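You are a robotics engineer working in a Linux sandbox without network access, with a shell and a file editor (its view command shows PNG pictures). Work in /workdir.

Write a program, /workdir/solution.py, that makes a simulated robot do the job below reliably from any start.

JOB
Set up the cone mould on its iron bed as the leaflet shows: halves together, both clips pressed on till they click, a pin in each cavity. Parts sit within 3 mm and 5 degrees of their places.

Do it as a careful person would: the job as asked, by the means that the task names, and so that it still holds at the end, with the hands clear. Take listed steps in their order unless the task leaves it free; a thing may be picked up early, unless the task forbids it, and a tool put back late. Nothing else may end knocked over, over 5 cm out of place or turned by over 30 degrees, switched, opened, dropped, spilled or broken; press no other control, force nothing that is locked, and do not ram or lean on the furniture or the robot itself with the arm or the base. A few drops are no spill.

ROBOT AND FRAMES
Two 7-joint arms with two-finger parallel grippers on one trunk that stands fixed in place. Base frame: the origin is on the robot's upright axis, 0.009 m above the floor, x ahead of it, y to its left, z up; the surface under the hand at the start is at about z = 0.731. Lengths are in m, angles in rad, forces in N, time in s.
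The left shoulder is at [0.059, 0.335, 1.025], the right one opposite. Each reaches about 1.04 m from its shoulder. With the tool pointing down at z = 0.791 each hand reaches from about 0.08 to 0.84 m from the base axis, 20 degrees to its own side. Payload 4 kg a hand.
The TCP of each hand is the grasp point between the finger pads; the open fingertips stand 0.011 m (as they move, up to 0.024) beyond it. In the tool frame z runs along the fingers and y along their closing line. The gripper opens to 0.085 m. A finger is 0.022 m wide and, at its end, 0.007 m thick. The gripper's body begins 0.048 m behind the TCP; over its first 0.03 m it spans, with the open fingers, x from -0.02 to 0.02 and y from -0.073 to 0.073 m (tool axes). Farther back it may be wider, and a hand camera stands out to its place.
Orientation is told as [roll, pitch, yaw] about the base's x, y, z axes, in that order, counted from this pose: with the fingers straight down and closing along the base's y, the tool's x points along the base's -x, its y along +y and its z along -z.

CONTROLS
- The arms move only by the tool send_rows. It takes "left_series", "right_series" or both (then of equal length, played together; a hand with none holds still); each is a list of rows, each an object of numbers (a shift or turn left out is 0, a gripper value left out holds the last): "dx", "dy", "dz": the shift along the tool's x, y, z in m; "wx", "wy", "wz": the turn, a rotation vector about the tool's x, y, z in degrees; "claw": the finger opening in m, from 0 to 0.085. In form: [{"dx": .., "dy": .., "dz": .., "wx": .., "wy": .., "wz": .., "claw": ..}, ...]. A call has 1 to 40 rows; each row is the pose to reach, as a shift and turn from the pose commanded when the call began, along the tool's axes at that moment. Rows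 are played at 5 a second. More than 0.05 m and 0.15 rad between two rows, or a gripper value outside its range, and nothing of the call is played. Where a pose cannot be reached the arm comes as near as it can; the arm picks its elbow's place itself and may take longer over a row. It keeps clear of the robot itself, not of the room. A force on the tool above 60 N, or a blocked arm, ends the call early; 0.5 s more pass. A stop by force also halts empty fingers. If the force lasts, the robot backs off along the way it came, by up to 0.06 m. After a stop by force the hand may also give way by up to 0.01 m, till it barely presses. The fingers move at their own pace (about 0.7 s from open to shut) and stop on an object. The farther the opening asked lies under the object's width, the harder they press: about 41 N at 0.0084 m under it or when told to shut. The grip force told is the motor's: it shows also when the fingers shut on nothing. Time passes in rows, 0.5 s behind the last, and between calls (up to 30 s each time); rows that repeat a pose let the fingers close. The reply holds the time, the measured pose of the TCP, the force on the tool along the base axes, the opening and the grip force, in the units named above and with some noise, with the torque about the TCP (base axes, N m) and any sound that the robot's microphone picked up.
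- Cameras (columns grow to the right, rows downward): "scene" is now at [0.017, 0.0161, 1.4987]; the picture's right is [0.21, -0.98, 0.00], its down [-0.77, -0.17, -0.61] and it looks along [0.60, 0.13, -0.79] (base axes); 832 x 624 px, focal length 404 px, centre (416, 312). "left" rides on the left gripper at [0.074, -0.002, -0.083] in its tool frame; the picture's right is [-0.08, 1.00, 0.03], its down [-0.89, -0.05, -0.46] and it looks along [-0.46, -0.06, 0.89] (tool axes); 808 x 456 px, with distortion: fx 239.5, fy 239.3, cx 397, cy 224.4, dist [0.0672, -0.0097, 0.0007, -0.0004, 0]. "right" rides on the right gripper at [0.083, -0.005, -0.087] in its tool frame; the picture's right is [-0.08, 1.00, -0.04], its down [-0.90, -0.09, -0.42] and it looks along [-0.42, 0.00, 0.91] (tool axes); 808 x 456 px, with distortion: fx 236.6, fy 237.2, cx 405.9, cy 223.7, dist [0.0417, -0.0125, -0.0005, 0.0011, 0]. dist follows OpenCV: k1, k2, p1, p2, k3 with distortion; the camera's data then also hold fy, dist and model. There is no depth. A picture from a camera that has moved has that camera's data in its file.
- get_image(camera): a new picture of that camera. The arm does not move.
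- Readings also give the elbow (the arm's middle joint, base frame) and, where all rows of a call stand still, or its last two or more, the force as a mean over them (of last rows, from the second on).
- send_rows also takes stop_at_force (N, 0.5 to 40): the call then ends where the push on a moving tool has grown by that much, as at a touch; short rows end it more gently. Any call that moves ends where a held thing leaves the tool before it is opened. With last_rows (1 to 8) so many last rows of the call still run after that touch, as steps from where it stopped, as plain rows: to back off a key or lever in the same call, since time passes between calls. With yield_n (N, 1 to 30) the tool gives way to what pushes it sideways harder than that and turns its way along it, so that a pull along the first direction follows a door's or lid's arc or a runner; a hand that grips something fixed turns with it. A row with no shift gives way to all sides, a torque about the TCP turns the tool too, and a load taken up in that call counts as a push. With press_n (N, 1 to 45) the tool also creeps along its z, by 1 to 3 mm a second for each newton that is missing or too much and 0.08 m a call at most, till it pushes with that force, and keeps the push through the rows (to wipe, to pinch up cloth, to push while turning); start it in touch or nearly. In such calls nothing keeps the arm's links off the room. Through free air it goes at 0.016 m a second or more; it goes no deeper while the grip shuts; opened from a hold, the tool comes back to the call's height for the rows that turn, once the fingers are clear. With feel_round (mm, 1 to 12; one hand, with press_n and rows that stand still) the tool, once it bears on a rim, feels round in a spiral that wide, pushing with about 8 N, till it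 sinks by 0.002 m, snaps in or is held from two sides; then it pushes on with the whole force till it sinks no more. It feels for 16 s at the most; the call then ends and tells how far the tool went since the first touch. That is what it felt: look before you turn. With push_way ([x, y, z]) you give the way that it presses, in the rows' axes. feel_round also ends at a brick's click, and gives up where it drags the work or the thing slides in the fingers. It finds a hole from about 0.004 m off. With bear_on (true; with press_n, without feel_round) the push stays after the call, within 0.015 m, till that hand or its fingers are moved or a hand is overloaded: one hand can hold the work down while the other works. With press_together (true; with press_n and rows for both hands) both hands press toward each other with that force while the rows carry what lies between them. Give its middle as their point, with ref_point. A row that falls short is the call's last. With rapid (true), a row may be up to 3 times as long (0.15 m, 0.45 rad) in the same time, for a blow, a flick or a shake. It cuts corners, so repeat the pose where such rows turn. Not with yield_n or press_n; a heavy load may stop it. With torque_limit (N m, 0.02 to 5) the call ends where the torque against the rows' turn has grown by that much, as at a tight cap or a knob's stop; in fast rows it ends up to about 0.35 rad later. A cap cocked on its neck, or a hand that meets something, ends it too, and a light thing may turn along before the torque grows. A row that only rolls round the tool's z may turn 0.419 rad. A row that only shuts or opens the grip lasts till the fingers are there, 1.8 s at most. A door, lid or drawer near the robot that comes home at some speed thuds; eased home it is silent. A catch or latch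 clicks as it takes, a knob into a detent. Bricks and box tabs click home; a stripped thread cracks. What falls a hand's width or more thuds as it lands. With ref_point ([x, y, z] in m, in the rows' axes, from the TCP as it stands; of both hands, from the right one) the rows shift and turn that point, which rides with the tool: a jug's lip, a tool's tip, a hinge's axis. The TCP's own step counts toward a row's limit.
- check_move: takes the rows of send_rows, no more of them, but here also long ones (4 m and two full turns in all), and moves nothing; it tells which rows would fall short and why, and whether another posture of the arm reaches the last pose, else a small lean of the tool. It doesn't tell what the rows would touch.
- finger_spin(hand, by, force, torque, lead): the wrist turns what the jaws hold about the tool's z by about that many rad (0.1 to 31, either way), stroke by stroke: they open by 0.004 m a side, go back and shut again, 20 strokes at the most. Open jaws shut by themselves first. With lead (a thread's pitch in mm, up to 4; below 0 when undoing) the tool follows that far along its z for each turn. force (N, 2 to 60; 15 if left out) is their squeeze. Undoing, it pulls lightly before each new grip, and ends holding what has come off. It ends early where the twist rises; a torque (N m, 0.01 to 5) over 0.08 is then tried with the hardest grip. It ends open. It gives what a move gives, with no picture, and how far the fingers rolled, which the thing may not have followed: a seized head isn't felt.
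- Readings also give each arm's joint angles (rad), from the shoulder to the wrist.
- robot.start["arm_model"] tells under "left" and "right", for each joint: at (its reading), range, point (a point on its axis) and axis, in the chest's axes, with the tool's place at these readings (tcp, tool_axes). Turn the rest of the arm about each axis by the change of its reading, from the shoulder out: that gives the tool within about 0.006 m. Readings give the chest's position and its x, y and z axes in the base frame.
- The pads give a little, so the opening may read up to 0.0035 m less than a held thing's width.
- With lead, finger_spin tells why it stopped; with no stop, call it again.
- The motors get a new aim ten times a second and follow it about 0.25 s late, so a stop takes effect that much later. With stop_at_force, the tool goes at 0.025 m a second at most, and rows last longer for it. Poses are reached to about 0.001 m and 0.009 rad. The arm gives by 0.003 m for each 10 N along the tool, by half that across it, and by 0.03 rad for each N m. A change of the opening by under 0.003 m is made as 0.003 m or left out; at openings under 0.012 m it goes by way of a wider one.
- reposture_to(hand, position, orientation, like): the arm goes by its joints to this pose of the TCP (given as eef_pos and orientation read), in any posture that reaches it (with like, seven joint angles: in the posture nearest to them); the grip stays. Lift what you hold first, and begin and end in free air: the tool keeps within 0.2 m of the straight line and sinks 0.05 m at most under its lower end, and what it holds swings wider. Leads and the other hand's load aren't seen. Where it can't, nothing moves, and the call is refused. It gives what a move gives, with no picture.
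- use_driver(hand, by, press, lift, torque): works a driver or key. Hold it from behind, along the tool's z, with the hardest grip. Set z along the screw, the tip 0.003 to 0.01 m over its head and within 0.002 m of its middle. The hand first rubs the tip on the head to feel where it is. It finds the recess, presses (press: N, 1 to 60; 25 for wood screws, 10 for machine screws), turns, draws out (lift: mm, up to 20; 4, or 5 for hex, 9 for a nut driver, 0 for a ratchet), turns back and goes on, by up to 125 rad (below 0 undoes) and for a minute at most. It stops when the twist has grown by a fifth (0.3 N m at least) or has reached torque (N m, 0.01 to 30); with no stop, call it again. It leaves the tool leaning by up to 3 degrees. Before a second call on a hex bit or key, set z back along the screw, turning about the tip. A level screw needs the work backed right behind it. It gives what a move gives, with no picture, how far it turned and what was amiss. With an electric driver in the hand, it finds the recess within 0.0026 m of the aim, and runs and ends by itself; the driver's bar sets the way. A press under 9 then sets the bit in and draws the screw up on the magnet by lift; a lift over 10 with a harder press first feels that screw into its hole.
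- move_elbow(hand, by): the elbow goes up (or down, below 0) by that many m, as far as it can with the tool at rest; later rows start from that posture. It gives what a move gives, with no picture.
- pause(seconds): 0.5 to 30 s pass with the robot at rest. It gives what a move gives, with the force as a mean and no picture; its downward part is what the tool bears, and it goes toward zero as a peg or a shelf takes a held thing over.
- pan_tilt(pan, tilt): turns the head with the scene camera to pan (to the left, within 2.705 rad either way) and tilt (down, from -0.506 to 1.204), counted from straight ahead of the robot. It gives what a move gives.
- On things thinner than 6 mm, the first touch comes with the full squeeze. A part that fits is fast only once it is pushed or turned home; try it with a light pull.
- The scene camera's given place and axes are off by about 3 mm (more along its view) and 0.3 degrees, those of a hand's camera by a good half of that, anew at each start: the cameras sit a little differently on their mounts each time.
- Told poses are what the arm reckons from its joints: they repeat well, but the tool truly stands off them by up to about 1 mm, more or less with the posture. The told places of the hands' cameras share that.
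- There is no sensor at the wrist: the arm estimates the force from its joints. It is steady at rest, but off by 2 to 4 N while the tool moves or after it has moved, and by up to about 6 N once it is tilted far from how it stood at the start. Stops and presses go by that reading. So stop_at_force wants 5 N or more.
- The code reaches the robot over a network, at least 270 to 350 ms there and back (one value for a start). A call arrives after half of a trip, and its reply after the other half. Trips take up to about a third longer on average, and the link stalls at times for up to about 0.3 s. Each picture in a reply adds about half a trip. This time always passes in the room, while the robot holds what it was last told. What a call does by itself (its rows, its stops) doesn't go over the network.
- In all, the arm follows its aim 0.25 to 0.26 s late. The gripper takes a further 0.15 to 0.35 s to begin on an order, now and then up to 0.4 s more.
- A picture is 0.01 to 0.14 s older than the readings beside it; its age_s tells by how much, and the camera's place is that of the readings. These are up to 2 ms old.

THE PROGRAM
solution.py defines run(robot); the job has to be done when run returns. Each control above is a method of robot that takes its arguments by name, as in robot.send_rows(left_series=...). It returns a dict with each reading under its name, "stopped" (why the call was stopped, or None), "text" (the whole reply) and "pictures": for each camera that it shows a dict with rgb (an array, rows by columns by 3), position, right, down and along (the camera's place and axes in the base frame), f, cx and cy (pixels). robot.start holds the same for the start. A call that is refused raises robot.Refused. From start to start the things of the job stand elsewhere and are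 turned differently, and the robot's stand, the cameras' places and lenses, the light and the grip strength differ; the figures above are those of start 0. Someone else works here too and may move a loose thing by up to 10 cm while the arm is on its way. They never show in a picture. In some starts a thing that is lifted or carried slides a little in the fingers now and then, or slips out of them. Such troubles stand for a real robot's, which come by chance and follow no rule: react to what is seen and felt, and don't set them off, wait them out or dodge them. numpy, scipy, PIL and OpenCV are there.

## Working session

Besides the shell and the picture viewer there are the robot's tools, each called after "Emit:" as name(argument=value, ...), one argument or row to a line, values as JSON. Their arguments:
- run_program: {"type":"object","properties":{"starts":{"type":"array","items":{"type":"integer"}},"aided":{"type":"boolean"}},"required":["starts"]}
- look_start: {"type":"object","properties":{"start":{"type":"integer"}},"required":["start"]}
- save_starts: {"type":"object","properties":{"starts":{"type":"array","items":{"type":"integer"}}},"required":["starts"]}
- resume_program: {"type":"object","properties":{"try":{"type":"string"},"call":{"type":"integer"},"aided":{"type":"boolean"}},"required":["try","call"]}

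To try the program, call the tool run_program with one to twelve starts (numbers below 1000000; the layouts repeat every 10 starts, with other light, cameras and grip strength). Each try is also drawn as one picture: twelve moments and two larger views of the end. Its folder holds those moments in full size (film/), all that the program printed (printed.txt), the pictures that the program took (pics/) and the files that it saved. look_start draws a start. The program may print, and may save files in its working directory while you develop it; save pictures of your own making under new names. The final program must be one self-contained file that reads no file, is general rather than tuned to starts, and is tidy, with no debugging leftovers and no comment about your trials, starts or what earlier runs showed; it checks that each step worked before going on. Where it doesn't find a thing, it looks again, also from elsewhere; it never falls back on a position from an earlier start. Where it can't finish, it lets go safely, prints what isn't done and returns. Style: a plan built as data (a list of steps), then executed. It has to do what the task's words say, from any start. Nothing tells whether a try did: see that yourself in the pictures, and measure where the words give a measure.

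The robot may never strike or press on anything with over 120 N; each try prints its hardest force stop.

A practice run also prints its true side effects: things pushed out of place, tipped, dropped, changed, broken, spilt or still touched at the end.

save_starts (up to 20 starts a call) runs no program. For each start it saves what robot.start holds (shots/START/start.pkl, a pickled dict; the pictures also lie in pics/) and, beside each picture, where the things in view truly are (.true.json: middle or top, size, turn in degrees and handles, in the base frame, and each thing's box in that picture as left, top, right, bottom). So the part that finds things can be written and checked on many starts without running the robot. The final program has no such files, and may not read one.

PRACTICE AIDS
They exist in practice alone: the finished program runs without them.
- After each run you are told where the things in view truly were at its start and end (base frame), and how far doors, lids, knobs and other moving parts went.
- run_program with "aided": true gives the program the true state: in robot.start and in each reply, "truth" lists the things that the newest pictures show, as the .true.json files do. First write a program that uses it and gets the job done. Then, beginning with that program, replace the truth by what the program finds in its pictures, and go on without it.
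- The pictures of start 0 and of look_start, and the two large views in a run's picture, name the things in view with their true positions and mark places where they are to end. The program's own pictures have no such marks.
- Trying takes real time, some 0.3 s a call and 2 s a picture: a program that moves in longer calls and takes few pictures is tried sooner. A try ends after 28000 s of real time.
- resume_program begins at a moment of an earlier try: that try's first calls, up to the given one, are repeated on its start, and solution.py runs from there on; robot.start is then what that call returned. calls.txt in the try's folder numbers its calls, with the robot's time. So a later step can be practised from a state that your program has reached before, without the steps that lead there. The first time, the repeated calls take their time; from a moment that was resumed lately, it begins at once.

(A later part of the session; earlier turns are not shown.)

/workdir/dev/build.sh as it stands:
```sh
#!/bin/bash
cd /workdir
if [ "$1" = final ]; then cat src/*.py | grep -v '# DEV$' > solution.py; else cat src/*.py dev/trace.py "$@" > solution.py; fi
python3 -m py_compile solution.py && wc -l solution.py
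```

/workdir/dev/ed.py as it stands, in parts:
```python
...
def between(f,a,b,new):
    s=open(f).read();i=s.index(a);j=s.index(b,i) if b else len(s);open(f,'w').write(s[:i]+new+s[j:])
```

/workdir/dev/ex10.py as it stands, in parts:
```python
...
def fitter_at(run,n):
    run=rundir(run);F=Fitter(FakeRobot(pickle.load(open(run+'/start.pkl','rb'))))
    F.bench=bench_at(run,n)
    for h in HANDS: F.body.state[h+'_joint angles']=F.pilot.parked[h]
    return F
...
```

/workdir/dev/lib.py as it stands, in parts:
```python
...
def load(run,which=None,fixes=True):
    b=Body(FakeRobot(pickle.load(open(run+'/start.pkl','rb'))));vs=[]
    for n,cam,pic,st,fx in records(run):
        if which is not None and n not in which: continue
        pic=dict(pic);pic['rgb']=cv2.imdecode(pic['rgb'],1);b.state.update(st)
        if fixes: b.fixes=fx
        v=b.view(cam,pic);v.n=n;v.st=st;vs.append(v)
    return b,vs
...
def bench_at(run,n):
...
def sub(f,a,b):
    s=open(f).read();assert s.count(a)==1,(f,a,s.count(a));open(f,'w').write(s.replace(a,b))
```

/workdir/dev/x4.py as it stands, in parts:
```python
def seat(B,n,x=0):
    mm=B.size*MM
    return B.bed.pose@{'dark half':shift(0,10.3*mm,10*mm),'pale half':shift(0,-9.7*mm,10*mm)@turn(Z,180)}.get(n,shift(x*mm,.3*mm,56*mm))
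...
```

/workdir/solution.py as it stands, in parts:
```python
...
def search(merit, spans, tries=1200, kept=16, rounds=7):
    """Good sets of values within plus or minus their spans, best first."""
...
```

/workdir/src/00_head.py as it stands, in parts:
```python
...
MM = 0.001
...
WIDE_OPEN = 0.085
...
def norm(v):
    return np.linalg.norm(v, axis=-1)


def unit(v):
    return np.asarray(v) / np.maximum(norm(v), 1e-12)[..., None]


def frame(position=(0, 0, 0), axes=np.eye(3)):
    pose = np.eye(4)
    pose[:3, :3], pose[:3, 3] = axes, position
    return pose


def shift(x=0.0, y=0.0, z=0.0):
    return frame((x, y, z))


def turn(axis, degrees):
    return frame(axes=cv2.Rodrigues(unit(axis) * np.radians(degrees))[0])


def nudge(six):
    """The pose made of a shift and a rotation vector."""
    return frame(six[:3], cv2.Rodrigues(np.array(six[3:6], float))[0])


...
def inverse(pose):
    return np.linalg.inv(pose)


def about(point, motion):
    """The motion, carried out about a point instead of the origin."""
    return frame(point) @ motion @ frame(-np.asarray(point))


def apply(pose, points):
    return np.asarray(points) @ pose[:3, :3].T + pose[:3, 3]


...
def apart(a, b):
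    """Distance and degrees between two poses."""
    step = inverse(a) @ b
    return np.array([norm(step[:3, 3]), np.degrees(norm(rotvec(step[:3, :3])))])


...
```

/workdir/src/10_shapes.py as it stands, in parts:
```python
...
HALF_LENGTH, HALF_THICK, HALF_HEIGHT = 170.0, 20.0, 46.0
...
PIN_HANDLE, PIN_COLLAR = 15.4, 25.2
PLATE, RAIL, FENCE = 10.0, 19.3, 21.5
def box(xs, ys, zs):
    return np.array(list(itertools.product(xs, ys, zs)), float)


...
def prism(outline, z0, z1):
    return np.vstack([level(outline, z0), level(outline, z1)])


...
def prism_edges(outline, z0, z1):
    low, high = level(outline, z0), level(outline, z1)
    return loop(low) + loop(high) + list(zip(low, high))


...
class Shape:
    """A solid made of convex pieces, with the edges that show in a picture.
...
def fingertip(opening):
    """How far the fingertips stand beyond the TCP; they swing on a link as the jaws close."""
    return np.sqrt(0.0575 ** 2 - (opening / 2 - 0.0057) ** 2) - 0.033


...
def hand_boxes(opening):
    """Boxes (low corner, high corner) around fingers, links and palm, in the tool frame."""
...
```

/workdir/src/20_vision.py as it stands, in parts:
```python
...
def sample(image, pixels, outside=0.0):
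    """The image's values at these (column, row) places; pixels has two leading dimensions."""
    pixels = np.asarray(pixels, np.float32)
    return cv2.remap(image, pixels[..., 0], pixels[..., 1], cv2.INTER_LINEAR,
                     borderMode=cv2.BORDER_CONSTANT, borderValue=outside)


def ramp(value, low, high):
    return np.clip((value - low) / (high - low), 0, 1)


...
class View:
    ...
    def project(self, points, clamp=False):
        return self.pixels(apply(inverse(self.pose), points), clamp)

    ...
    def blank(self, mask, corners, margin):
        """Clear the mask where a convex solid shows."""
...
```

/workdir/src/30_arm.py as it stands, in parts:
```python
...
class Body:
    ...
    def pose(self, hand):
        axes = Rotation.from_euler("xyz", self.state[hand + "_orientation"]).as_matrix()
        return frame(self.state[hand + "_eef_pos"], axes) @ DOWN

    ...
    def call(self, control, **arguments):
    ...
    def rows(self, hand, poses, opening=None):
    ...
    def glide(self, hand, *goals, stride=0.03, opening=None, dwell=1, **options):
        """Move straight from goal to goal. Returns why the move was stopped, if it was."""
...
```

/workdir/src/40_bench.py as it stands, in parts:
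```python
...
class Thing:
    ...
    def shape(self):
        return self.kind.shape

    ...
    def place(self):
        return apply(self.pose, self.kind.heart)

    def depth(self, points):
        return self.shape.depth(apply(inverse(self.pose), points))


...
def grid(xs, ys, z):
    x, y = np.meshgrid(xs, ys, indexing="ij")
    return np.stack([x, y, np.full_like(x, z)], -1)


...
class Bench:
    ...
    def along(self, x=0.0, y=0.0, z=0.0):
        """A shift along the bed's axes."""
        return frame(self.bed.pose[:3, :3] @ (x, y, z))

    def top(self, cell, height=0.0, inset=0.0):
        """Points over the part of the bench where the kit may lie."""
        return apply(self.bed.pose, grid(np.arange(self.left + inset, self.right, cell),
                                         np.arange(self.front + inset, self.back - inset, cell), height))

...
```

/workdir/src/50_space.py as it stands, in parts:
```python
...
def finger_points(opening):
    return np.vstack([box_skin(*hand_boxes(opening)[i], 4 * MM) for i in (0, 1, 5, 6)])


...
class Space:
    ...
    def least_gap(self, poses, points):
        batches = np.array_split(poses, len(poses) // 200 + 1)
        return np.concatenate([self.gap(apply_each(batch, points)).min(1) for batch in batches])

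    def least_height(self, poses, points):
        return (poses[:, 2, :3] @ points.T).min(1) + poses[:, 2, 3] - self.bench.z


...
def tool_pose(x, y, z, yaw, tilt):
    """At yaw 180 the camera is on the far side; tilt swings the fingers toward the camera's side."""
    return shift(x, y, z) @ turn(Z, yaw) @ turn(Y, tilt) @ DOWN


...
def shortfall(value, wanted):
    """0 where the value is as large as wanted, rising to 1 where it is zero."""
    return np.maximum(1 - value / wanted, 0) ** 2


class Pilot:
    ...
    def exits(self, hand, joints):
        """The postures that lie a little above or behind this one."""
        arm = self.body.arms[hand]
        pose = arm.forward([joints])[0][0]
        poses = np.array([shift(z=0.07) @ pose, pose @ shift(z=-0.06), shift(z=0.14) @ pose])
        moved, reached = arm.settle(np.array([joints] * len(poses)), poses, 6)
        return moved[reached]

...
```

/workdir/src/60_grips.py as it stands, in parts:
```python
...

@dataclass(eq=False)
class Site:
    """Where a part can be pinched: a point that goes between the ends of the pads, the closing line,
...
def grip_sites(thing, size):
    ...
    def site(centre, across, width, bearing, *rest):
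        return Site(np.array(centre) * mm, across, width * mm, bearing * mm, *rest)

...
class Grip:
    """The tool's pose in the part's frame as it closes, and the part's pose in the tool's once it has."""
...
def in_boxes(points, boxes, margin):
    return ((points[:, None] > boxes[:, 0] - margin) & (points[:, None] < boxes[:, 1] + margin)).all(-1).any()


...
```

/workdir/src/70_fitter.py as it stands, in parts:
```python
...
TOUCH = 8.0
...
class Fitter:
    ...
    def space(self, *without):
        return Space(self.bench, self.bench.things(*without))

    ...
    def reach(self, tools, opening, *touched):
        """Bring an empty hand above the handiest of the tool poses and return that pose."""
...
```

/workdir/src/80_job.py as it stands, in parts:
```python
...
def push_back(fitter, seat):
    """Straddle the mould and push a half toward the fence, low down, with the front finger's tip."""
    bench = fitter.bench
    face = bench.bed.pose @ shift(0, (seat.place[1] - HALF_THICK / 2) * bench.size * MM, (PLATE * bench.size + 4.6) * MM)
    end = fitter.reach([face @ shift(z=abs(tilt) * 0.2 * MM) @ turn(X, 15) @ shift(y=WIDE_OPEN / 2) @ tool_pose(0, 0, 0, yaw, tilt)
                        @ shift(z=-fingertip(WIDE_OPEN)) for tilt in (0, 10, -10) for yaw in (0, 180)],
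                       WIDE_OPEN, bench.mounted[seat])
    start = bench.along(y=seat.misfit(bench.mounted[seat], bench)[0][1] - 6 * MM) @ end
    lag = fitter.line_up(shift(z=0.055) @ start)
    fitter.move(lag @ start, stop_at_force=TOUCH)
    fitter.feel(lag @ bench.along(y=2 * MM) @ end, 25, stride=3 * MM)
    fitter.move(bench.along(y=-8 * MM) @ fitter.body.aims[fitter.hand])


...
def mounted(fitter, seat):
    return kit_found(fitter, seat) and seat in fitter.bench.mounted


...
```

Emit:
run_program(
  starts=[100,101,102,103,104,105,106,107,108,109],
)

```text
start 100: the program ran to its end; ended at 740 s after 270 calls; force stops 0; side effects: none; picture: runs/030_start100/film.png
truly, at the start (base frame, m): dark mould half middle [0.476, -0.156, 0.755], turned 55.0 degrees; pale mould half middle [0.82, 0.22, 0.755], turned 81.0 degrees; piercing pin middle [0.503, 0.12, 0.746], turned 167.0 degrees; piercing pin middle [0.528, 0.264, 0.746], turned -68.0 degrees; piercing pin middle [0.716, -0.022, 0.746], turned 125.0 degrees; piercing pin middle [0.619, 0.11, 0.746], turned -76.0 degrees; red spring clip middle [0.715, -0.184, 0.739], turned 167.0 degrees; red spring clip middle [0.779, -0.032, 0.739], turned 0.0 degrees; ring burr middle [0.561, -0.5, 0.742], turned -110.0 degrees; burr spindle middle [0.697, -0.516, 0.81], turned -91.0 degrees
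truly, at the end (base frame, m): dark mould half middle [0.643, -0.081, 0.765], turned -91.0 degrees; pale mould half middle [0.628, -0.081, 0.765], turned -91.0 degrees; piercing pin middle [0.637, -0.096, 0.779], turned 75.0 degrees; piercing pin middle [0.637, -0.065, 0.779], turned 74.0 degrees; piercing pin middle [0.638, -0.033, 0.779], turned 177.0 degrees; piercing pin middle [0.637, -0.128, 0.779], turned 74.0 degrees; red spring clip middle [0.639, -0.006, 0.774], turned 90.0 degrees; red spring clip middle [0.637, -0.156, 0.774], turned -91.0 degrees; ring burr middle [0.561, -0.5, 0.742], turned -110.0 degrees
#218 put a pin in cavity 1: the hand was stopped: stopped in row 5 (right hand): the held thing left the tool; the commanded pose is now the measured one
#270 The cone mould is set up.

start 101: the program ran to its end; ended at 631 s after 222 calls; force stops 0; side effects: none; picture: runs/030_start101/film.png
truly, at the start (base frame, m): dark mould half middle [0.457, 0.092, 0.754], turned -95.0 degrees; pale mould half middle [0.675, -0.144, 0.754], turned -117.0 degrees; piercing pin middle [0.689, 0.32, 0.746], turned 127.0 degrees; piercing pin middle [0.497, 0.326, 0.746], turned 148.0 degrees; piercing pin middle [0.63, 0.134, 0.746], turned 81.0 degrees; piercing pin middle [0.584, 0.198, 0.746], turned 88.0 degrees; red spring clip middle [0.735, -0.006, 0.739], turned 95.0 degrees; red spring clip middle [0.51, -0.144, 0.739], turned -89.0 degrees; burr spindle middle [0.68, -0.449, 0.805], turned -92.0 degrees; ring burr middle [0.498, -0.469, 0.743], turned -144.0 degrees; powder drawer middle [0.598, -0.533, 0.748], turned -54.0 degrees
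truly, at the end (base frame, m): dark mould half middle [0.639, -0.012, 0.764], turned -92.0 degrees; pale mould half middle [0.623, -0.011, 0.764], turned -92.0 degrees; piercing pin middle [0.633, -0.027, 0.778], turned 88.0 degrees; piercing pin middle [0.632, -0.058, 0.778], turned 73.0 degrees; piercing pin middle [0.635, 0.003, 0.778], turned 88.0 degrees; piercing pin middle [0.636, 0.033, 0.778], turned 68.0 degrees; red spring clip middle [0.636, 0.061, 0.773], turned 87.0 degrees; red spring clip middle [0.63, -0.084, 0.773], turned -92.0 degrees; ring burr middle [0.498, -0.469, 0.743], turned -144.0 degrees; powder drawer middle [0.598, -0.533, 0.748], turned -54.0 degrees
#222 The cone mould is set up.

start 102: the program ran to its end; ended at 819 s after 311 calls; force stops 0; side effects: none; picture: runs/030_start102/film.png
truly, at the start (base frame, m): dark mould half middle [0.465, -0.27, 0.762], turned 18.0 degrees; pale mould half middle [0.735, 0.054, 0.762], turned -57.0 degrees; piercing pin middle [0.487, -0.036, 0.754], turned -156.0 degrees; piercing pin middle [0.929, 0.168, 0.754], turned 81.0 degrees; piercing pin middle [0.518, 0.054, 0.754], turned 5.0 degrees; piercing pin middle [0.752, -0.093, 0.754], turned 10.0 degrees; red spring clip middle [0.63, -0.273, 0.747], turned -155.0 degrees; red spring clip middle [0.608, -0.392, 0.747], turned 19.0 degrees; ring burr middle [0.546, -0.49, 0.75], turned -119.0 degrees; burr spindle middle [0.696, -0.535, 0.815], turned -93.0 degrees; powder drawer middle [0.539, -0.619, 0.756], turned -146.0 degrees
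truly, at the end (base frame, m): dark mould half middle [0.657, -0.098, 0.772], turned -93.0 degrees; pale mould half middle [0.641, -0.098, 0.772], turned -93.0 degrees; piercing pin middle [0.65, -0.114, 0.787], turned 73.0 degrees; piercing pin middle [0.653, -0.051, 0.787], turned -87.0 degrees; piercing pin middle [0.648, -0.145, 0.787], turned 88.0 degrees; piercing pin middle [0.652, -0.083, 0.787], turned 59.0 degrees; red spring clip middle [0.654, -0.024, 0.781], turned -92.0 degrees; red spring clip middle [0.648, -0.173, 0.781], turned -94.0 degrees; ring burr middle [0.546, -0.49, 0.75], turned -119.0 degrees; powder drawer middle [0.539, -0.619, 0.756], turned -146.0 degrees
#43 stand the pale half in front of it: the hand was stopped: stopped in row 6 (left hand): the held thing left the tool; the commanded pose is now the me
#241 put a pin in cavity 1: the left arm was stopped on its way: stopped in row 19 (left hand): the held thing left the tool; the commanded pose is now the
#307 The cone mould is set up.

start 103: the program ran to its end; ended at 586 s after 213 calls; force stops 0; side effects: none; picture: runs/030_start103/film.png
truly, at the start (base frame, m): dark mould half middle [0.651, 0.041, 0.753], turned 121.0 degrees; pale mould half middle [0.925, 0.491, 0.753], turned -27.0 degrees; piercing pin middle [0.519, 0.263, 0.745], turned -92.0 degrees; piercing pin middle [0.593, 0.196, 0.745], turned 179.0 degrees; piercing pin middle [0.649, 0.34, 0.745], turned 154.0 degrees; piercing pin middle [0.572, 0.482, 0.745], turned 136.0 degrees; red spring clip middle [0.722, -0.102, 0.739], turned -157.0 degrees; red spring clip middle [0.605, -0.237, 0.739], turned -144.0 degrees; ring burr middle [0.72, -0.29, 0.742], turned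 -77.0 degrees; burr spindle middle [0.803, -0.271, 0.809], turned -86.0 degrees; powder drawer middle [0.67, -0.408, 0.747], turned -73.0 degrees
truly, at the end (base frame, m): dark mould half middle [0.715, 0.159, 0.762], turned -86.0 degrees; pale mould half middle [0.701, 0.158, 0.762], turned -86.0 degrees; piercing pin middle [0.709, 0.173, 0.776], turned 79.0 degrees; piercing pin middle [0.712, 0.116, 0.776], turned 94.0 degrees; piercing pin middle [0.707, 0.202, 0.776], turned 80.0 degrees; piercing pin middle [0.711, 0.144, 0.776], turned 80.0 degrees; red spring clip middle [0.706, 0.228, 0.771], turned 94.0 degrees; red spring clip middle [0.714, 0.09, 0.771], turned -86.0 degrees
#213 The cone mould is set up.

start 104: the program ran to its end; ended at 788 s after 282 calls; force stops 0; side effects: none; picture: runs/030_start104/film.png
truly, at the start (base frame, m): dark mould half middle [0.709, 0.095, 0.773], turned -22.0 degrees; pale mould half middle [0.763, -0.212, 0.773], turned 90.0 degrees; piercing pin middle [0.759, 0.249, 0.792], turned -40.0 degrees; piercing pin middle [0.843, 0.147, 0.765], turned -117.0 degrees; piercing pin middle [0.666, 0.311, 0.765], turned -93.0 degrees; piercing pin middle [0.829, -0.093, 0.765], turned 8.0 degrees; red spring clip middle [0.545, -0.205, 0.757], turned -136.0 degrees; red spring clip middle [0.639, -0.412, 0.757], turned 86.0 degrees; ring burr middle [0.575, -0.508, 0.761], turned -75.0 degrees; burr spindle middle [0.747, -0.479, 0.827], turned -90.0 degrees
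truly, at the end (base frame, m): dark mould half middle [0.69, -0.044, 0.783], turned -90.0 degrees; pale mould half middle [0.674, -0.044, 0.783], turned -90.0 degrees; piercing pin middle [0.684, -0.093, 0.799], turned -33.0 degrees; piercing pin middle [0.684, -0.06, 0.799], turned 76.0 degrees; piercing pin middle [0.685, -0.028, 0.799], turned 29.0 degrees; piercing pin middle [0.685, 0.005, 0.799], turned 55.0 degrees; red spring clip middle [0.684, -0.121, 0.793], turned -91.0 degrees; red spring clip middle [0.685, 0.033, 0.793], turned -90.0 degrees; ring burr middle [0.575, -0.508, 0.761], turned -75.0 degrees
#42 stand the pale half in front of it: the hand was stopped: stopped in row 5 (right hand): the held thing left the tool; the commanded pose is now the m
#131 put the right clip on: the right arm was stopped on its way: stopped in row 4 (right hand): the held thing left the tool; the commanded pose is now th
#282 The cone mould is set up.

start 105: the program ran to its end; ended at 775 s after 278 calls; force stops 0; side effects: none; picture: runs/030_start105/film.png
truly, at the start (base frame, m): dark mould half middle [0.633, 0.272, 0.754], turned -31.0 degrees; pale mould half middle [0.515, -0.151, 0.754], turned 89.0 degrees; piercing pin middle [0.67, -0.1, 0.746], turned -15.0 degrees; piercing pin middle [0.733, -0.048, 0.746], turned -51.0 degrees; piercing pin middle [0.827, 0.187, 0.746], turned -128.0 degrees; piercing pin middle [0.423, -0.069, 0.746], turned -53.0 degrees; red spring clip middle [0.688, -0.221, 0.739], turned 145.0 degrees; red spring clip middle [0.606, -0.335, 0.739], turned -82.0 degrees; mould leaflet middle [0.883, -0.16, 0.864], turned -96.0 degrees; ring burr middle [0.469, -0.508, 0.743], turned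 -100.0 degrees; burr spindle middle [0.639, -0.541, 0.807], turned -96.0 degrees
truly, at the end (base frame, m): dark mould half middle [0.625, -0.103, 0.764], turned -96.0 degrees; pale mould half middle [0.609, -0.102, 0.764], turned -96.0 degrees; piercing pin middle [0.617, -0.118, 0.779], turned 90.0 degrees; piercing pin middle [0.624, -0.056, 0.779], turned 69.0 degrees; piercing pin middle [0.621, -0.088, 0.779], turned 70.0 degrees; piercing pin middle [0.614, -0.15, 0.779], turned 69.0 degrees; red spring clip middle [0.627, -0.029, 0.773], turned -95.0 degrees; red spring clip middle [0.612, -0.177, 0.773], turned -96.0 degrees; ring burr middle [0.469, -0.508, 0.743], turned -100.0 degrees; burr spindle middle [0.639, -0.541, 0.807], turned -96.0 degrees; powder drawer middle [0.498, -0.654, 0.747], turned -83.0 degrees
#277 The cone mould is set up.

start 106: the program ran to its end; ended at 791 s after 295 calls; force stops 0; side effects: none; picture: runs/030_start106/film.png
truly, at the start (base frame, m): dark mould half middle [0.396, 0.32, 0.759], turned 20.0 degrees; pale mould half middle [0.81, -0.254, 0.759], turned -46.0 degrees; piercing pin middle [0.62, 0.235, 0.751], turned -71.0 degrees; piercing pin middle [0.756, 0.35, 0.751], turned 45.0 degrees; piercing pin middle [0.693, 0.01, 0.751], turned 171.0 degrees; piercing pin middle [0.558, 0.197, 0.751], turned -11.0 degrees; red spring clip middle [0.659, -0.189, 0.745], turned 5.0 degrees; red spring clip middle [0.545, -0.068, 0.745], turned -66.0 degrees
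truly, at the end (base frame, m): dark mould half middle [0.653, 0.023, 0.768], turned -84.0 degrees; pale mould half middle [0.639, 0.021, 0.768], turned -84.0 degrees; piercing pin middle [0.647, 0.037, 0.782], turned 97.0 degrees; piercing pin middle [0.643, 0.065, 0.782], turned 81.0 degrees; piercing pin middle [0.65, 0.007, 0.782], turned 81.0 degrees; piercing pin middle [0.653, -0.022, 0.782], turned 96.0 degrees; red spring clip middle [0.656, -0.047, 0.777], turned -83.0 degrees; red spring clip middle [0.64, 0.091, 0.777], turned -84.0 degrees; ring burr middle [0.618, -0.427, 0.749], turned -111.0 degrees
#40 stand the dark half on the bed: the jaws missed the dark half
#295 The cone mould is set up.

start 107: the program ran to its end; ended at 726 s after 274 calls; force stops 0; side effects: none; picture: runs/030_start107/film.png
truly, at the start (base frame, m): dark mould half middle [0.551, 0.27, 0.762], turned -6.0 degrees; pale mould half middle [0.43, -0.068, 0.762], turned -140.0 degrees; piercing pin middle [0.498, 0.396, 0.755], turned -114.0 degrees; piercing pin middle [0.525, 0.14, 0.755], turned -78.0 degrees; piercing pin middle [0.693, 0.338, 0.755], turned -59.0 degrees; piercing pin middle [0.614, 0.43, 0.755], turned -175.0 degrees; red spring clip middle [0.689, -0.166, 0.748], turned -122.0 degrees; red spring clip middle [0.76, -0.246, 0.748], turned -56.0 degrees
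truly, at the end (base frame, m): dark mould half middle [0.696, 0.106, 0.772], turned -85.0 degrees; pale mould half middle [0.681, 0.104, 0.772], turned -85.0 degrees; piercing pin middle [0.689, 0.12, 0.785], turned 79.0 degrees; piercing pin middle [0.694, 0.062, 0.785], turned 96.0 degrees; piercing pin middle [0.687, 0.149, 0.785], turned 81.0 degrees; piercing pin middle [0.692, 0.091, 0.785], turned 81.0 degrees; red spring clip middle [0.684, 0.175, 0.781], turned 95.0 degrees; red spring clip middle [0.697, 0.036, 0.781], turned -85.0 degrees; ring burr middle [0.627, -0.351, 0.752], turned -65.0 degrees
#274 The cone mould is set up.

start 108: the program ran to its end; ended at 1161 s after 425 calls; force stops 0; side effects: none; picture: runs/030_start108/film.png
truly, at the start (base frame, m): dark mould half middle [0.58, 0.215, 0.76], turned 91.0 degrees; pale mould half middle [0.617, -0.124, 0.76], turned -70.0 degrees; piercing pin middle [0.523, 0.008, 0.752], turned -17.0 degrees; piercing pin middle [0.734, 0.223, 0.752], turned 31.0 degrees; piercing pin middle [0.621, 0.372, 0.752], turned 50.0 degrees; piercing pin middle [0.713, 0.055, 0.752], turned 138.0 degrees; red spring clip middle [0.787, -0.079, 0.746], turned -103.0 degrees; red spring clip middle [0.709, -0.177, 0.746], turned -119.0 degrees; burr spindle middle [0.761, -0.38, 0.819], turned -86.0 degrees; ring burr middle [0.669, -0.441, 0.749], turned -47.0 degrees; mould leaflet middle [0.949, 0.022, 0.875], turned -85.0 degrees
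truly, at the end (base frame, m): dark mould half middle [0.669, 0.05, 0.77], turned -86.0 degrees; pale mould half middle [0.654, 0.049, 0.77], turned -86.0 degrees; piercing pin middle [0.667, 0.004, 0.784], turned 94.0 degrees; piercing pin middle [0.662, 0.065, 0.784], turned 5.0 degrees; piercing pin middle [0.661, 0.094, 0.784], turned 14.0 degrees; piercing pin middle [0.665, 0.034, 0.784], turned -74.0 degrees; red spring clip middle [0.669, -0.022, 0.779], turned -87.0 degrees; red spring clip middle [0.659, 0.121, 0.779], turned -86.0 degrees
#27 make room around the bed: the right arm was stopped on its way: stopped in row 18 (right hand): the held thing left the tool; the commanded pose is no
#101 put the left clip on: the hand was stopped: stopped in row 6 (right hand): the held thing left the tool; the commanded pose is now the measured one
#158 put the right clip on: the right arm was stopped on its way: stopped in row 8 (right hand): the held thing left the tool; the commanded pose is now th
#289 put a pin in cavity 2: the left arm was stopped on its way: stopped (left hand): the held thing left the tool; the commanded pose is now the measured 
#333 put a pin in cavity 2: the right arm was stopped on its way: stopped in row 4 (right hand): the held thing left the tool; the commanded pose is now th
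#421 The cone mould is set up.

start 109: the program ran to its end; ended at 820 s after 286 calls; force stops 0; side effects: none; picture: runs/030_start109/film.png
truly, at the start (base frame, m): dark mould half middle [0.501, -0.106, 0.761], turned 162.0 degrees; pale mould half middle [0.692, -0.178, 0.761], turned 50.0 degrees; piercing pin middle [0.542, 0.079, 0.754], turned -52.0 degrees; piercing pin middle [0.694, 0.177, 0.754], turned -70.0 degrees; piercing pin middle [0.676, 0.1, 0.754], turned 49.0 degrees; piercing pin middle [0.785, 0.076, 0.754], turned 60.0 degrees; red spring clip middle [0.526, -0.029, 0.747], turned -170.0 degrees; red spring clip middle [0.71, -0.292, 0.747], turned -116.0 degrees; burr spindle middle [0.674, -0.486, 0.816], turned -97.0 degrees; ring burr middle [0.528, -0.523, 0.751], turned -55.0 degrees; powder drawer middle [0.552, -0.606, 0.756], turned -74.0 degrees; brass hopper middle [0.735, -0.558, 0.769], turned -65.0 degrees
truly, at the end (base frame, m): dark mould half middle [0.667, -0.048, 0.77], turned -97.0 degrees; pale mould half middle [0.652, -0.046, 0.77], turned -97.0 degrees; piercing pin middle [0.656, -0.09, 0.784], turned 69.0 degrees; piercing pin middle [0.66, -0.061, 0.784], turned 68.0 degrees; piercing pin middle [0.667, -0.004, 0.784], turned -112.0 degrees; piercing pin middle [0.664, -0.033, 0.784], turned 55.0 degrees; red spring clip middle [0.67, 0.021, 0.779], turned 83.0 degrees; red spring clip middle [0.653, -0.115, 0.779], turned -97.0 degrees; ring burr middle [0.528, -0.523, 0.751], turned -55.0 degrees; powder drawer middle [0.552, -0.606, 0.756], turned -74.0 degrees; burr spindle middle [0.674, -0.486, 0.816], turned -97.0 degrees
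#211 put a pin in cavity 1: the left arm was stopped on its way: stopped in row 14 (left hand): the held thing left the tool; the commanded pose is now the
#234 put a pin in cavity 1: the hand was stopped: stopped in row 6 (left hand): the held thing left the tool; the commanded pose is now the measured one
#286 The cone mould is set up.
```

```bash
cd /workdir && cp -r src /tmp/src_bak2 && dev/build.sh final && cat > dev/lint.py <<'E'
import ast,re,collections,tokenize,io
s=open('/workdir/solution.py').read();t=ast.parse(s)
loads=collections.Counter()
for n in ast.walk(t):
    if isinstance(n,ast.Name) and isinstance(n.ctx,ast.Load): loads[n.id]+=1
    if isinstance(n,ast.Attribute) and isinstance(n.ctx,ast.Load): loads[n.attr]+=1
for n in ast.walk(t):
    if isinstance(n,(ast.FunctionDef,ast.ClassDef)) and not loads[n.name] and not n.name.startswith('__'): print('unused def',n.name)
    if isinstance(n,(ast.Import,ast.ImportFrom)):
        for a in n.names:
            if not loads[(a.asname or a.name)]: print('unused import',a.name)
    if isinstance(n,ast.Name) and isinstance(n.ctx,ast.Store) and not loads[n.id] and n.id!='_': print('unused name',n.id,n.lineno)
    if isinstance(n,ast.Attribute) and isinstance(n.ctx,ast.Store) and not loads[n.attr]: print('unused attr',n.attr,n.lineno)
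    if isinstance(n,ast.FunctionDef):
        L={x.id for x in ast.walk(n) if isinstance(x,ast.Name) and isinstance(x.ctx,ast.Load)}
        S={x.id for x in ast.walk(n) if isinstance(x,ast.Name) and isinstance(x.ctx,ast.Store)}|{a.arg for a in n.args.args}
        if S-L-{'_','self'}: print('unused local',n.name,S-L-{'_','self'})
        if n.end_lineno-n.lineno>34: print('long',n.name,n.end_lineno-n.lineno)
print('long lines',[(i+1,len(l)) for i,l in enumerate(s.split('\n')) if len(l)>120])
for k in tokenize.generate_tokens(io.StringIO(s).readline):
    if k.type==tokenize.COMMENT and '----' not in k.string: print(k.start[0],k.string)
print([l for l in s.split('\n') if re.search(r'print\(|open\(|pickle|truth|DEV|time\.',l)])
E
python3 dev/lint.py
```

```text
2271 solution.py
long grips 39
unused def run
long lines [(263, 127), (284, 123), (547, 126), (570, 123), (713, 121), (765, 124), (800, 126), (869, 126), (895, 130), (1074, 122), (1093, 130), (1136, 141), (1320, 132), (1481, 129), (1534, 133), (1550, 123), (1554, 126), (1862, 125), (1950, 136), (2021, 121), (2022, 131)]
34 # the last two come from a fit that has nothing to go by
38 # Poses
126 # Shapes. Sizes are in mm for a kit of nominal size; each part's z points up once it is mounted,
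127 # and its x runs along the mould. The bed's y points at its back fence, from the parting plane.
329 # Pictures
575 # The robot
772 # What is on the bench
1142 # Free space and ways through it
1379 # Choosing grips
1586 # Looking around and handling parts
1621 # How far from its seat a part can still be brought home without being lifted: shifts, then turns in rad.
1656 # Looking
1729 # Moving
1792 # Handling
1970 # The steps of the job
1973 # halves come down here, in front of the funnel that the bed's rails make
1974 # the pale half is let go this far in front of the dark one
1975 # a clip rests this much higher before it has clicked
1976 # a pin that stops higher than this may stand on the rim of its cavity
['    """Keeps track of the bench and moves parts about on it, with one hand at a time."""', '            print(f"{step.text}: {setback}")', '        print(f"standing back: {setback}")', '    print("Not done: " + "; ".join(left) if left else "The cone mould is set up.")']
```

```bash
cd /workdir && awk 'length>120{print FILENAME": "$0}' src/*.py | grep -v '# DEV$' | sed 's|src/||'; sed -n '/^def grips/,/^    return found/p' src/60_grips.py
```

```text
10_shapes.py:     profiles = [[(6.2, 27.2), (6.2, 26.9)], [(6.2, 26.9), (7.2, 25), (6.7, 3.3)], [(PIN_COLLAR / 2, 3.3), (PIN_COLLAR / 2, 0)],
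10_shapes.py:     return Shape([prism(outline, 0, 46), box((-10, 10), (-end - 20, end + 20), (0, 6))], prism_edges(outline, 0, 46), size)
20_vision.py:         brood = values[:, None] + scatter * chance.normal(size=(kept, 24, len(spans))) * chance.random((kept, 24, len(spans)))
20_vision.py:     fit = fit_edges([(pads, view, lambda v: inverse(mount @ rough @ nudge(v)), ())], [MM] * 3 + [0.001] * 3, (2.5, 2, 1.5))
30_arm.py:             stopped = self.call("send_rows", **{hand + "_series": self.rows(hand, batch, opening)}, **options)["stopped"]
30_arm.py:                 view.blank(view.open, apply(self.pose(hand), box(*np.linspace(low, high, 3).T)), 5 if hand == camera else 4)
40_bench.py:     around = np.vstack([box(np.linspace(-78, 78, 7), (-17, 17), (5, 23, 41)), box(np.linspace(-78, 78, 7), (-5, 5), (-7, 53)),
40_bench.py:     matches = [(view, match_edges(thing.shape, view, inverse(view.pose) @ thing.pose, 1, screens)) for view in evidence.views]
40_bench.py:     values, merits = search(lambda v: evidence.merit(kind.probes + kind.halo, pivot @ nudges(v) @ onward), np.array(spans), tries)
40_bench.py:         layers = np.array([self.top(0.004, height, 0.015) for height in np.arange(0.012, 0.04 if large else 0.09, 0.011)])
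40_bench.py:                 if len(found) == count or any(thing.depth(lead) < (4 if thing in found else -3) * MM for thing in evidence.known):
40_bench.py:         points = apply(self.bed.pose, grid(np.arange(0.15, self.right + 0.25, 0.003), np.arange(self.front + 0.03, self.back, 0.003), 0.004))
50_space.py:         for stop, last, first in itertools.product(*([None, *q] for q in (stops, self.exits(hand, goal), self.exits(hand, start)))):
60_grips.py:                 grip.cost += site.cost + 4 * (1 - hold) ** 2 + abs(lean + skew) / 8 + 4 * abs(across[2]) + 0.3 * (tilt / 45) ** 2
60_grips.py:                 best = Transfer(bound, thing, hand, choices[grip[i]], goals[goal[i]], above_thing[grip[i], take], above_goal[i, put])
60_grips.py:     behind = np.array([(*(unit(rests[0][:2, 2]) * far), max(0.005, far / 3 - 0.01)) for far in np.linspace(-0.04, 0.2, 9)])
60_grips.py:         ways += [(rest @ turn(Z, spin), cost, 0, close_by) for rest, cost in ((rests[2], 2), (rests[1], 6)) for spin in spins]
70_fitter.py:             grip.cost += 2 * sum((apart(thing.pose @ grip.tool, failed) < (0.012, 25)).all() for failed in self.failed_grips)
70_fitter.py:                     self.body.glide(self.hand, shift(z=self.bench.z - self.tool[2, 3]) @ self.body.aims[self.hand], stop_at_force=TOUCH)
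80_job.py:     face = bench.bed.pose @ shift(0, (seat.place[1] - HALF_THICK / 2) * bench.size * MM, (PLATE * bench.size + 4.6) * MM)
80_job.py:     end = fitter.reach([face @ shift(z=abs(tilt) * 0.2 * MM) @ turn(X, 15) @ shift(y=WIDE_OPEN / 2) @ tool_pose(0, 0, 0, yaw, tilt)
def grips(thing, space):
    """The grips that fingers coming straight down can take on the thing."""
    found = []
    for site in grip_sites(thing, space.bench.size):
        centre, across, tip = apply(thing.pose, site.centre), thing.pose[:3, :3] @ site.across, fingertip(site.width)
        if abs(across[2]) > 0.45:
            continue
        shut = finger_points(site.width)
        jaws = [(site.width + spare * MM, finger_points(site.width + spare * MM), aside * MM * Y, cost)
                for spare, aside, cost in ((24, 0, 0), (14, 0, 0.3), (8, 0, 1), (10, 3.5, 2), (10, -3.5, 2))
                if site.width + spare * MM < WIDE_OPEN + 2 * MM]
        down = unit(across * across[2] - Z)
        slants = [(0, 0), *((lean, 0) for lean in site.leans), *((0, skew) for skew in site.skews)]
        for line, tilt, (lean, skew) in itertools.product((across, -across), np.arange(-45, 70, 7.5), slants):
            upright = frame(centre, np.c_[np.cross(line, down), line, down])
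            tool = upright @ turn(Y, tilt) @ shift(z=9 * MM - tip)
            tool[:3, 3] += down / down[2] * max(0, 1.2 * MM - space.least_height(tool[None], shut)[0])
            held = inverse(tool) @ thing.pose
            bearing, skin = apply(held, site.bearing), apply(held, thing.shape.skin)
            hold = (ramp(np.abs(bearing[:, 0]), 11 * MM, 8 * MM) * ramp(bearing[:, 2], tip, tip - 3 * MM)).mean()
            if hold < 0.35 or in_boxes(skin, hand_boxes(site.width + 4 * MM), 1.5 * MM):
                continue
            tool = about(centre, turn(Z, skew)) @ tool
            skin = apply(inverse(tool) @ thing.pose, thing.shape.skin)
            tool = about(centre, turn(upright[:3, 0], lean)) @ tool
            passing = np.vstack([skin - drop * tool[2, :3] for drop in (0, 0.012, 0.025)])
            options = []
            for opening, points, aside, cost in jaws:
                if options and cost > options[-1].cost:
                    break
                gap = space.least_gap(tool[None], np.vstack([shut, points]) + aside)[0]
                if (gap > MM and space.least_height(tool[None], points + aside)[0] > 0
                        and not in_boxes(passing - aside, hand_boxes(opening), MM)):
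                    options.append(Grip(site, inverse(thing.pose) @ tool @ frame(aside), held, opening,
                                        cost + 3 * shortfall(gap, 7 * MM)))
            if options:
                grip = min(options, key=lambda option: option.cost)
                grip.cost += site.cost + 4 * (1 - hold) ** 2 + abs(lean + skew) / 8 + 4 * abs(across[2]) + 0.3 * (tilt / 45) ** 2
                found.append(grip)
    return found
```

```bash
cd /workdir && cat > /tmp/e.py <<'E'
import sys;sys.path.insert(0,'dev')
from ed import *
f='src/10_shapes.py'
sub(f,"""(6.7, 3.3)], [(PIN_COLLAR / 2, 3.3), (PIN_COLLAR / 2, 0)],
                [(10.3, 0), (9.1, -3.7)], [(2.3""","""(6.7, 3.3)],
                [(PIN_COLLAR / 2, 3.3), (PIN_COLLAR / 2, 0)], [(10.3, 0), (9.1, -3.7)],
                [(2.3""")
sub(f,"    return Shape([prism(outline, 0, 46), box((-10, 10), (-end - 20, end + 20), (0, 6))], prism_edges(outline, 0, 46), size)",
"    foot = box((-10, 10), (-end - 20, end + 20), (0, 6))\n    return Shape([prism(outline, 0, 46), foot], prism_edges(outline, 0, 46), size)")
f='src/20_vision.py'
sub(f,"        brood = values[:, None] + scatter * chance.normal(size=(kept, 24, len(spans))) * chance.random((kept, 24, len(spans)))",
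"        litter = (kept, 24, len(spans))\n        brood = values[:, None] + scatter * chance.normal(size=litter) * chance.random(litter)")
sub(f,"nudge(v)), ())], [MM] * 3 + [0.001] * 3, (2.5, 2, 1.5))","nudge(v)), ())],\n                    [MM] * 3 + [0.001] * 3, (2.5, 2, 1.5))")
f='src/30_arm.py'
sub(f,"""            stopped = self.call("send_rows", **{hand + "_series": self.rows(hand, batch, opening)}, **options)["stopped"]""",
"""            series = {hand + "_series": self.rows(hand, batch, opening)}
            stopped = self.call("send_rows", **series, **options)["stopped"]""")
sub(f,"""                view.blank(view.open, apply(self.pose(hand), box(*np.linspace(low, high, 3).T)), 5 if hand == camera else 4)""",
"""                corners = apply(self.pose(hand), box(*np.linspace(low, high, 3).T))
                view.blank(view.open, corners, 5 if hand == camera else 4)""")
f='src/40_bench.py'
sub(f,"(5, 23, 41)), box(np.linspace(-78, 78, 7), (-5, 5), (-7, 53)),\n                        box((-92","(5, 23, 41)),\n                        box(np.linspace(-78, 78, 7), (-5, 5), (-7, 53)), box((-92")
sub(f,"@ thing.pose, 1, screens)) for view in evidence.views]","@ thing.pose, 1, screens))\n               for view in evidence.views]")
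sub(f,"@ onward), np.array(spans), tries)","@ onward),\n                            np.array(spans), tries)")
sub(f,"        layers = np.array([self.top(0.004, height, 0.015) for height in np.arange(0.012, 0.04 if large else 0.09, 0.011)])",
"        heights = np.arange(0.012, 0.04 if large else 0.09, 0.011)\n        layers = np.array([self.top(0.004, height, 0.015) for height in heights])")
sub(f,"                if len(found) == count or any(thing.depth(lead) < (4 if thing in found else -3) * MM for thing in evidence.known):",
"                taken = any(thing.depth(lead) < (4 if thing in found else -3) * MM for thing in evidence.known)\n                if taken or len(found) == count:")
sub(f,"        points = apply(self.bed.pose, grid(np.arange(0.15, self.right + 0.25, 0.003), np.arange(self.front + 0.03, self.back, 0.003), 0.004))",
"        xs, ys = np.arange(0.15, self.right + 0.25, 0.003), np.arange(self.front + 0.03, self.back, 0.003)\n        points = apply(self.bed.pose, grid(xs, ys, 0.004))")
f='src/50_space.py'
sub(f,"        for stop, last, first in itertools.product(*([None, *q] for q in (stops, self.exits(hand, goal), self.exits(hand, start)))):",
"        firsts, lasts = self.exits(hand, start), self.exits(hand, goal)\n        for stop, last, first in itertools.product([None, *stops], [None, *lasts], [None, *firsts]):")
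f='src/60_grips.py'
between(f,"def grips(thing","@dataclass(eq=False)\nclass Transfer",'''def jaw_settings(site):
    """Openings with which to come at a site, the best first: each with its finger points, shift aside and cost."""
    return [(site.width + spare * MM, finger_points(site.width + spare * MM), aside * MM * Y, cost)
            for spare, aside, cost in ((24, 0, 0), (14, 0, 0.3), (8, 0, 1), (10, 3.5, 2), (10, -3.5, 2))
            if site.width + spare * MM < WIDE_OPEN + 2 * MM]


def grips_at(site, thing, space):
    """The grips that fingers coming straight down can take at one site of the thing."""
    centre, across, tip = apply(thing.pose, site.centre), thing.pose[:3, :3] @ site.across, fingertip(site.width)
    shut, settings, down = finger_points(site.width), jaw_settings(site), unit(across * across[2] - Z)
    slants = [(0, 0), *((lean, 0) for lean in site.leans), *((0, skew) for skew in site.skews)]
    for line, tilt, (lean, skew) in itertools.product((across, -across), np.arange(-45, 70, 7.5), slants):
        upright = frame(centre, np.c_[np.cross(line, down), line, down])
        tool = upright @ turn(Y, tilt) @ shift(z=9 * MM - tip)
        tool[:3, 3] += down / down[2] * max(0, 1.2 * MM - space.least_height(tool[None], shut)[0])
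        held = inverse(tool) @ thing.pose
        bearing = apply(held, site.bearing)
        hold = (ramp(np.abs(bearing[:, 0]), 11 * MM, 8 * MM) * ramp(bearing[:, 2], tip, tip - 3 * MM)).mean()
        if hold < 0.35 or in_boxes(apply(held, thing.shape.skin), hand_boxes(site.width + 4 * MM), 1.5 * MM):
            continue
        tool = about(centre, turn(Z, skew)) @ tool
        skin = apply(inverse(tool) @ thing.pose, thing.shape.skin)
        tool = about(centre, turn(upright[:3, 0], lean)) @ tool
        passing = np.vstack([skin - drop * tool[2, :3] for drop in (0, 0.012, 0.025)])
        strain = 4 * (1 - hold) ** 2 + abs(lean + skew) / 8 + 4 * abs(across[2]) + 0.3 * (tilt / 45) ** 2
        best, bound = None, np.inf
        for opening, points, aside, cost in settings:
            if cost > bound:
                break
            gap = space.least_gap(tool[None], np.vstack([shut, points]) + aside)[0]
            cost += 3 * shortfall(gap, 7 * MM)
            if (cost < bound and gap > MM and space.least_height(tool[None], points + aside)[0] > 0
                    and not in_boxes(passing - aside, hand_boxes(opening), MM)):
                best = Grip(site, inverse(thing.pose) @ tool @ frame(aside), held, opening, site.cost + strain + cost)
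                bound = cost
        if best:
            yield best


def grips(thing, space):
    """The grips at all sites whose closing line is level enough."""
    sites = [site for site in grip_sites(thing, space.bench.size) if abs(thing.pose[2, :3] @ site.across) <= 0.45]
    return [grip for site in sites for grip in grips_at(site, thing, space)]


''')
sub(f,"goals[goal[i]], above_thing[grip[i], take], above_goal[i, put])","goals[goal[i]],\n                                above_thing[grip[i], take], above_goal[i, put])")
sub(f,"max(0.005, far / 3 - 0.01)) for far in np.linspace(-0.04, 0.2, 9)])","max(0.005, far / 3 - 0.01))\n                       for far in np.linspace(-0.04, 0.2, 9)])")
sub(f,"cost, 0, close_by) for rest, cost in","cost, 0, close_by)\n                 for rest, cost in")
f='src/70_fitter.py'
sub(f,"            grip.cost += 2 * sum((apart(thing.pose @ grip.tool, failed) < (0.012, 25)).all() for failed in self.failed_grips)",
"            tool = thing.pose @ grip.tool\n            grip.cost += 2 * sum((apart(tool, failed) < (0.012, 25)).all() for failed in self.failed_grips)")
sub(f,"                    self.body.glide(self.hand, shift(z=self.bench.z - self.tool[2, 3]) @ self.body.aims[self.hand], stop_at_force=TOUCH)",
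"                    below = shift(z=self.bench.z - self.tool[2, 3]) @ self.body.aims[self.hand]\n                    self.body.glide(self.hand, below, stop_at_force=TOUCH)")
f='src/80_job.py'
between(f,"    face = bench.bed.pose @ shift(0, (seat.place[1] - HALF_THICK / 2)","    start = bench.along(y=seat.misfit","""    mm = bench.size * MM
    face = bench.bed.pose @ shift(0, (seat.place[1] - HALF_THICK / 2) * mm, PLATE * mm + 4.6 * MM)
    end = fitter.reach([face @ shift(z=abs(tilt) * 0.2 * MM) @ turn(X, 15) @ shift(y=WIDE_OPEN / 2)
                        @ tool_pose(0, 0, 0, yaw, tilt) @ shift(z=-fingertip(WIDE_OPEN))
                        for tilt in (0, 10, -10) for yaw in (0, 180)], WIDE_OPEN, bench.mounted[seat])
""")
E
cat > dev/ex25.py <<'E'
from ex10 import *
tot=[]
for run in ('030_start100','030_start104','030_start108'):
    F=fitter_at(run,0)
    for t in F.bench.loose:
        G=grips(t,F.space(t));tot.append((len(G),round(float(sum(g.cost+g.opening+g.tool.sum() for g in G)),5)))
print(sum(a for a,b in tot),sum(b for a,b in tot))
E
python3 dev/ex25.py; python3 /tmp/e.py && python3 dev/ex25.py; dev/build.sh final; python3 dev/lint.py | head -4
cat > dev/leaf2.py <<'E'
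from lib import *
ims=[]
for run in sorted(glob.glob('runs/02[89]_*')+glob.glob('runs/030_*'))[:30]:
    B=bench_at(run,0);b,vs=load(run,range(0,19));L=B.fixed[1]
    c=apply(L.pose,L.shape.pieces[0][:4]);W,H=300,200
    u,v=np.meshgrid(np.linspace(0,1,W),np.linspace(1,0,H))
    d=c[1:]-c[0];up=d[np.argmin(norm(d[:,:2]))];side=d[np.argmin(np.abs(d[:,2]))]
    P=c[0]+u[...,None]*side+v[...,None]*up
    view=[w for w in vs if w.camera=='scene'][0]
    im=sample(view.image,view.project(P));ims.append(np.clip(im[...,::-1]*235/np.percentile(im,90),0,255).astype(np.uint8))
cv2.imwrite('pics/a.png',np.vstack([np.hstack(ims[i:i+6]) for i in range(0,30,6)]))
E
python3 dev/leaf2.py
```

```text
13946 69349.6311
13946 69349.6311
2293 solution.py
unused def run
long lines []
34 # the last two come from a fit that has nothing to go by
38 # Poses
```

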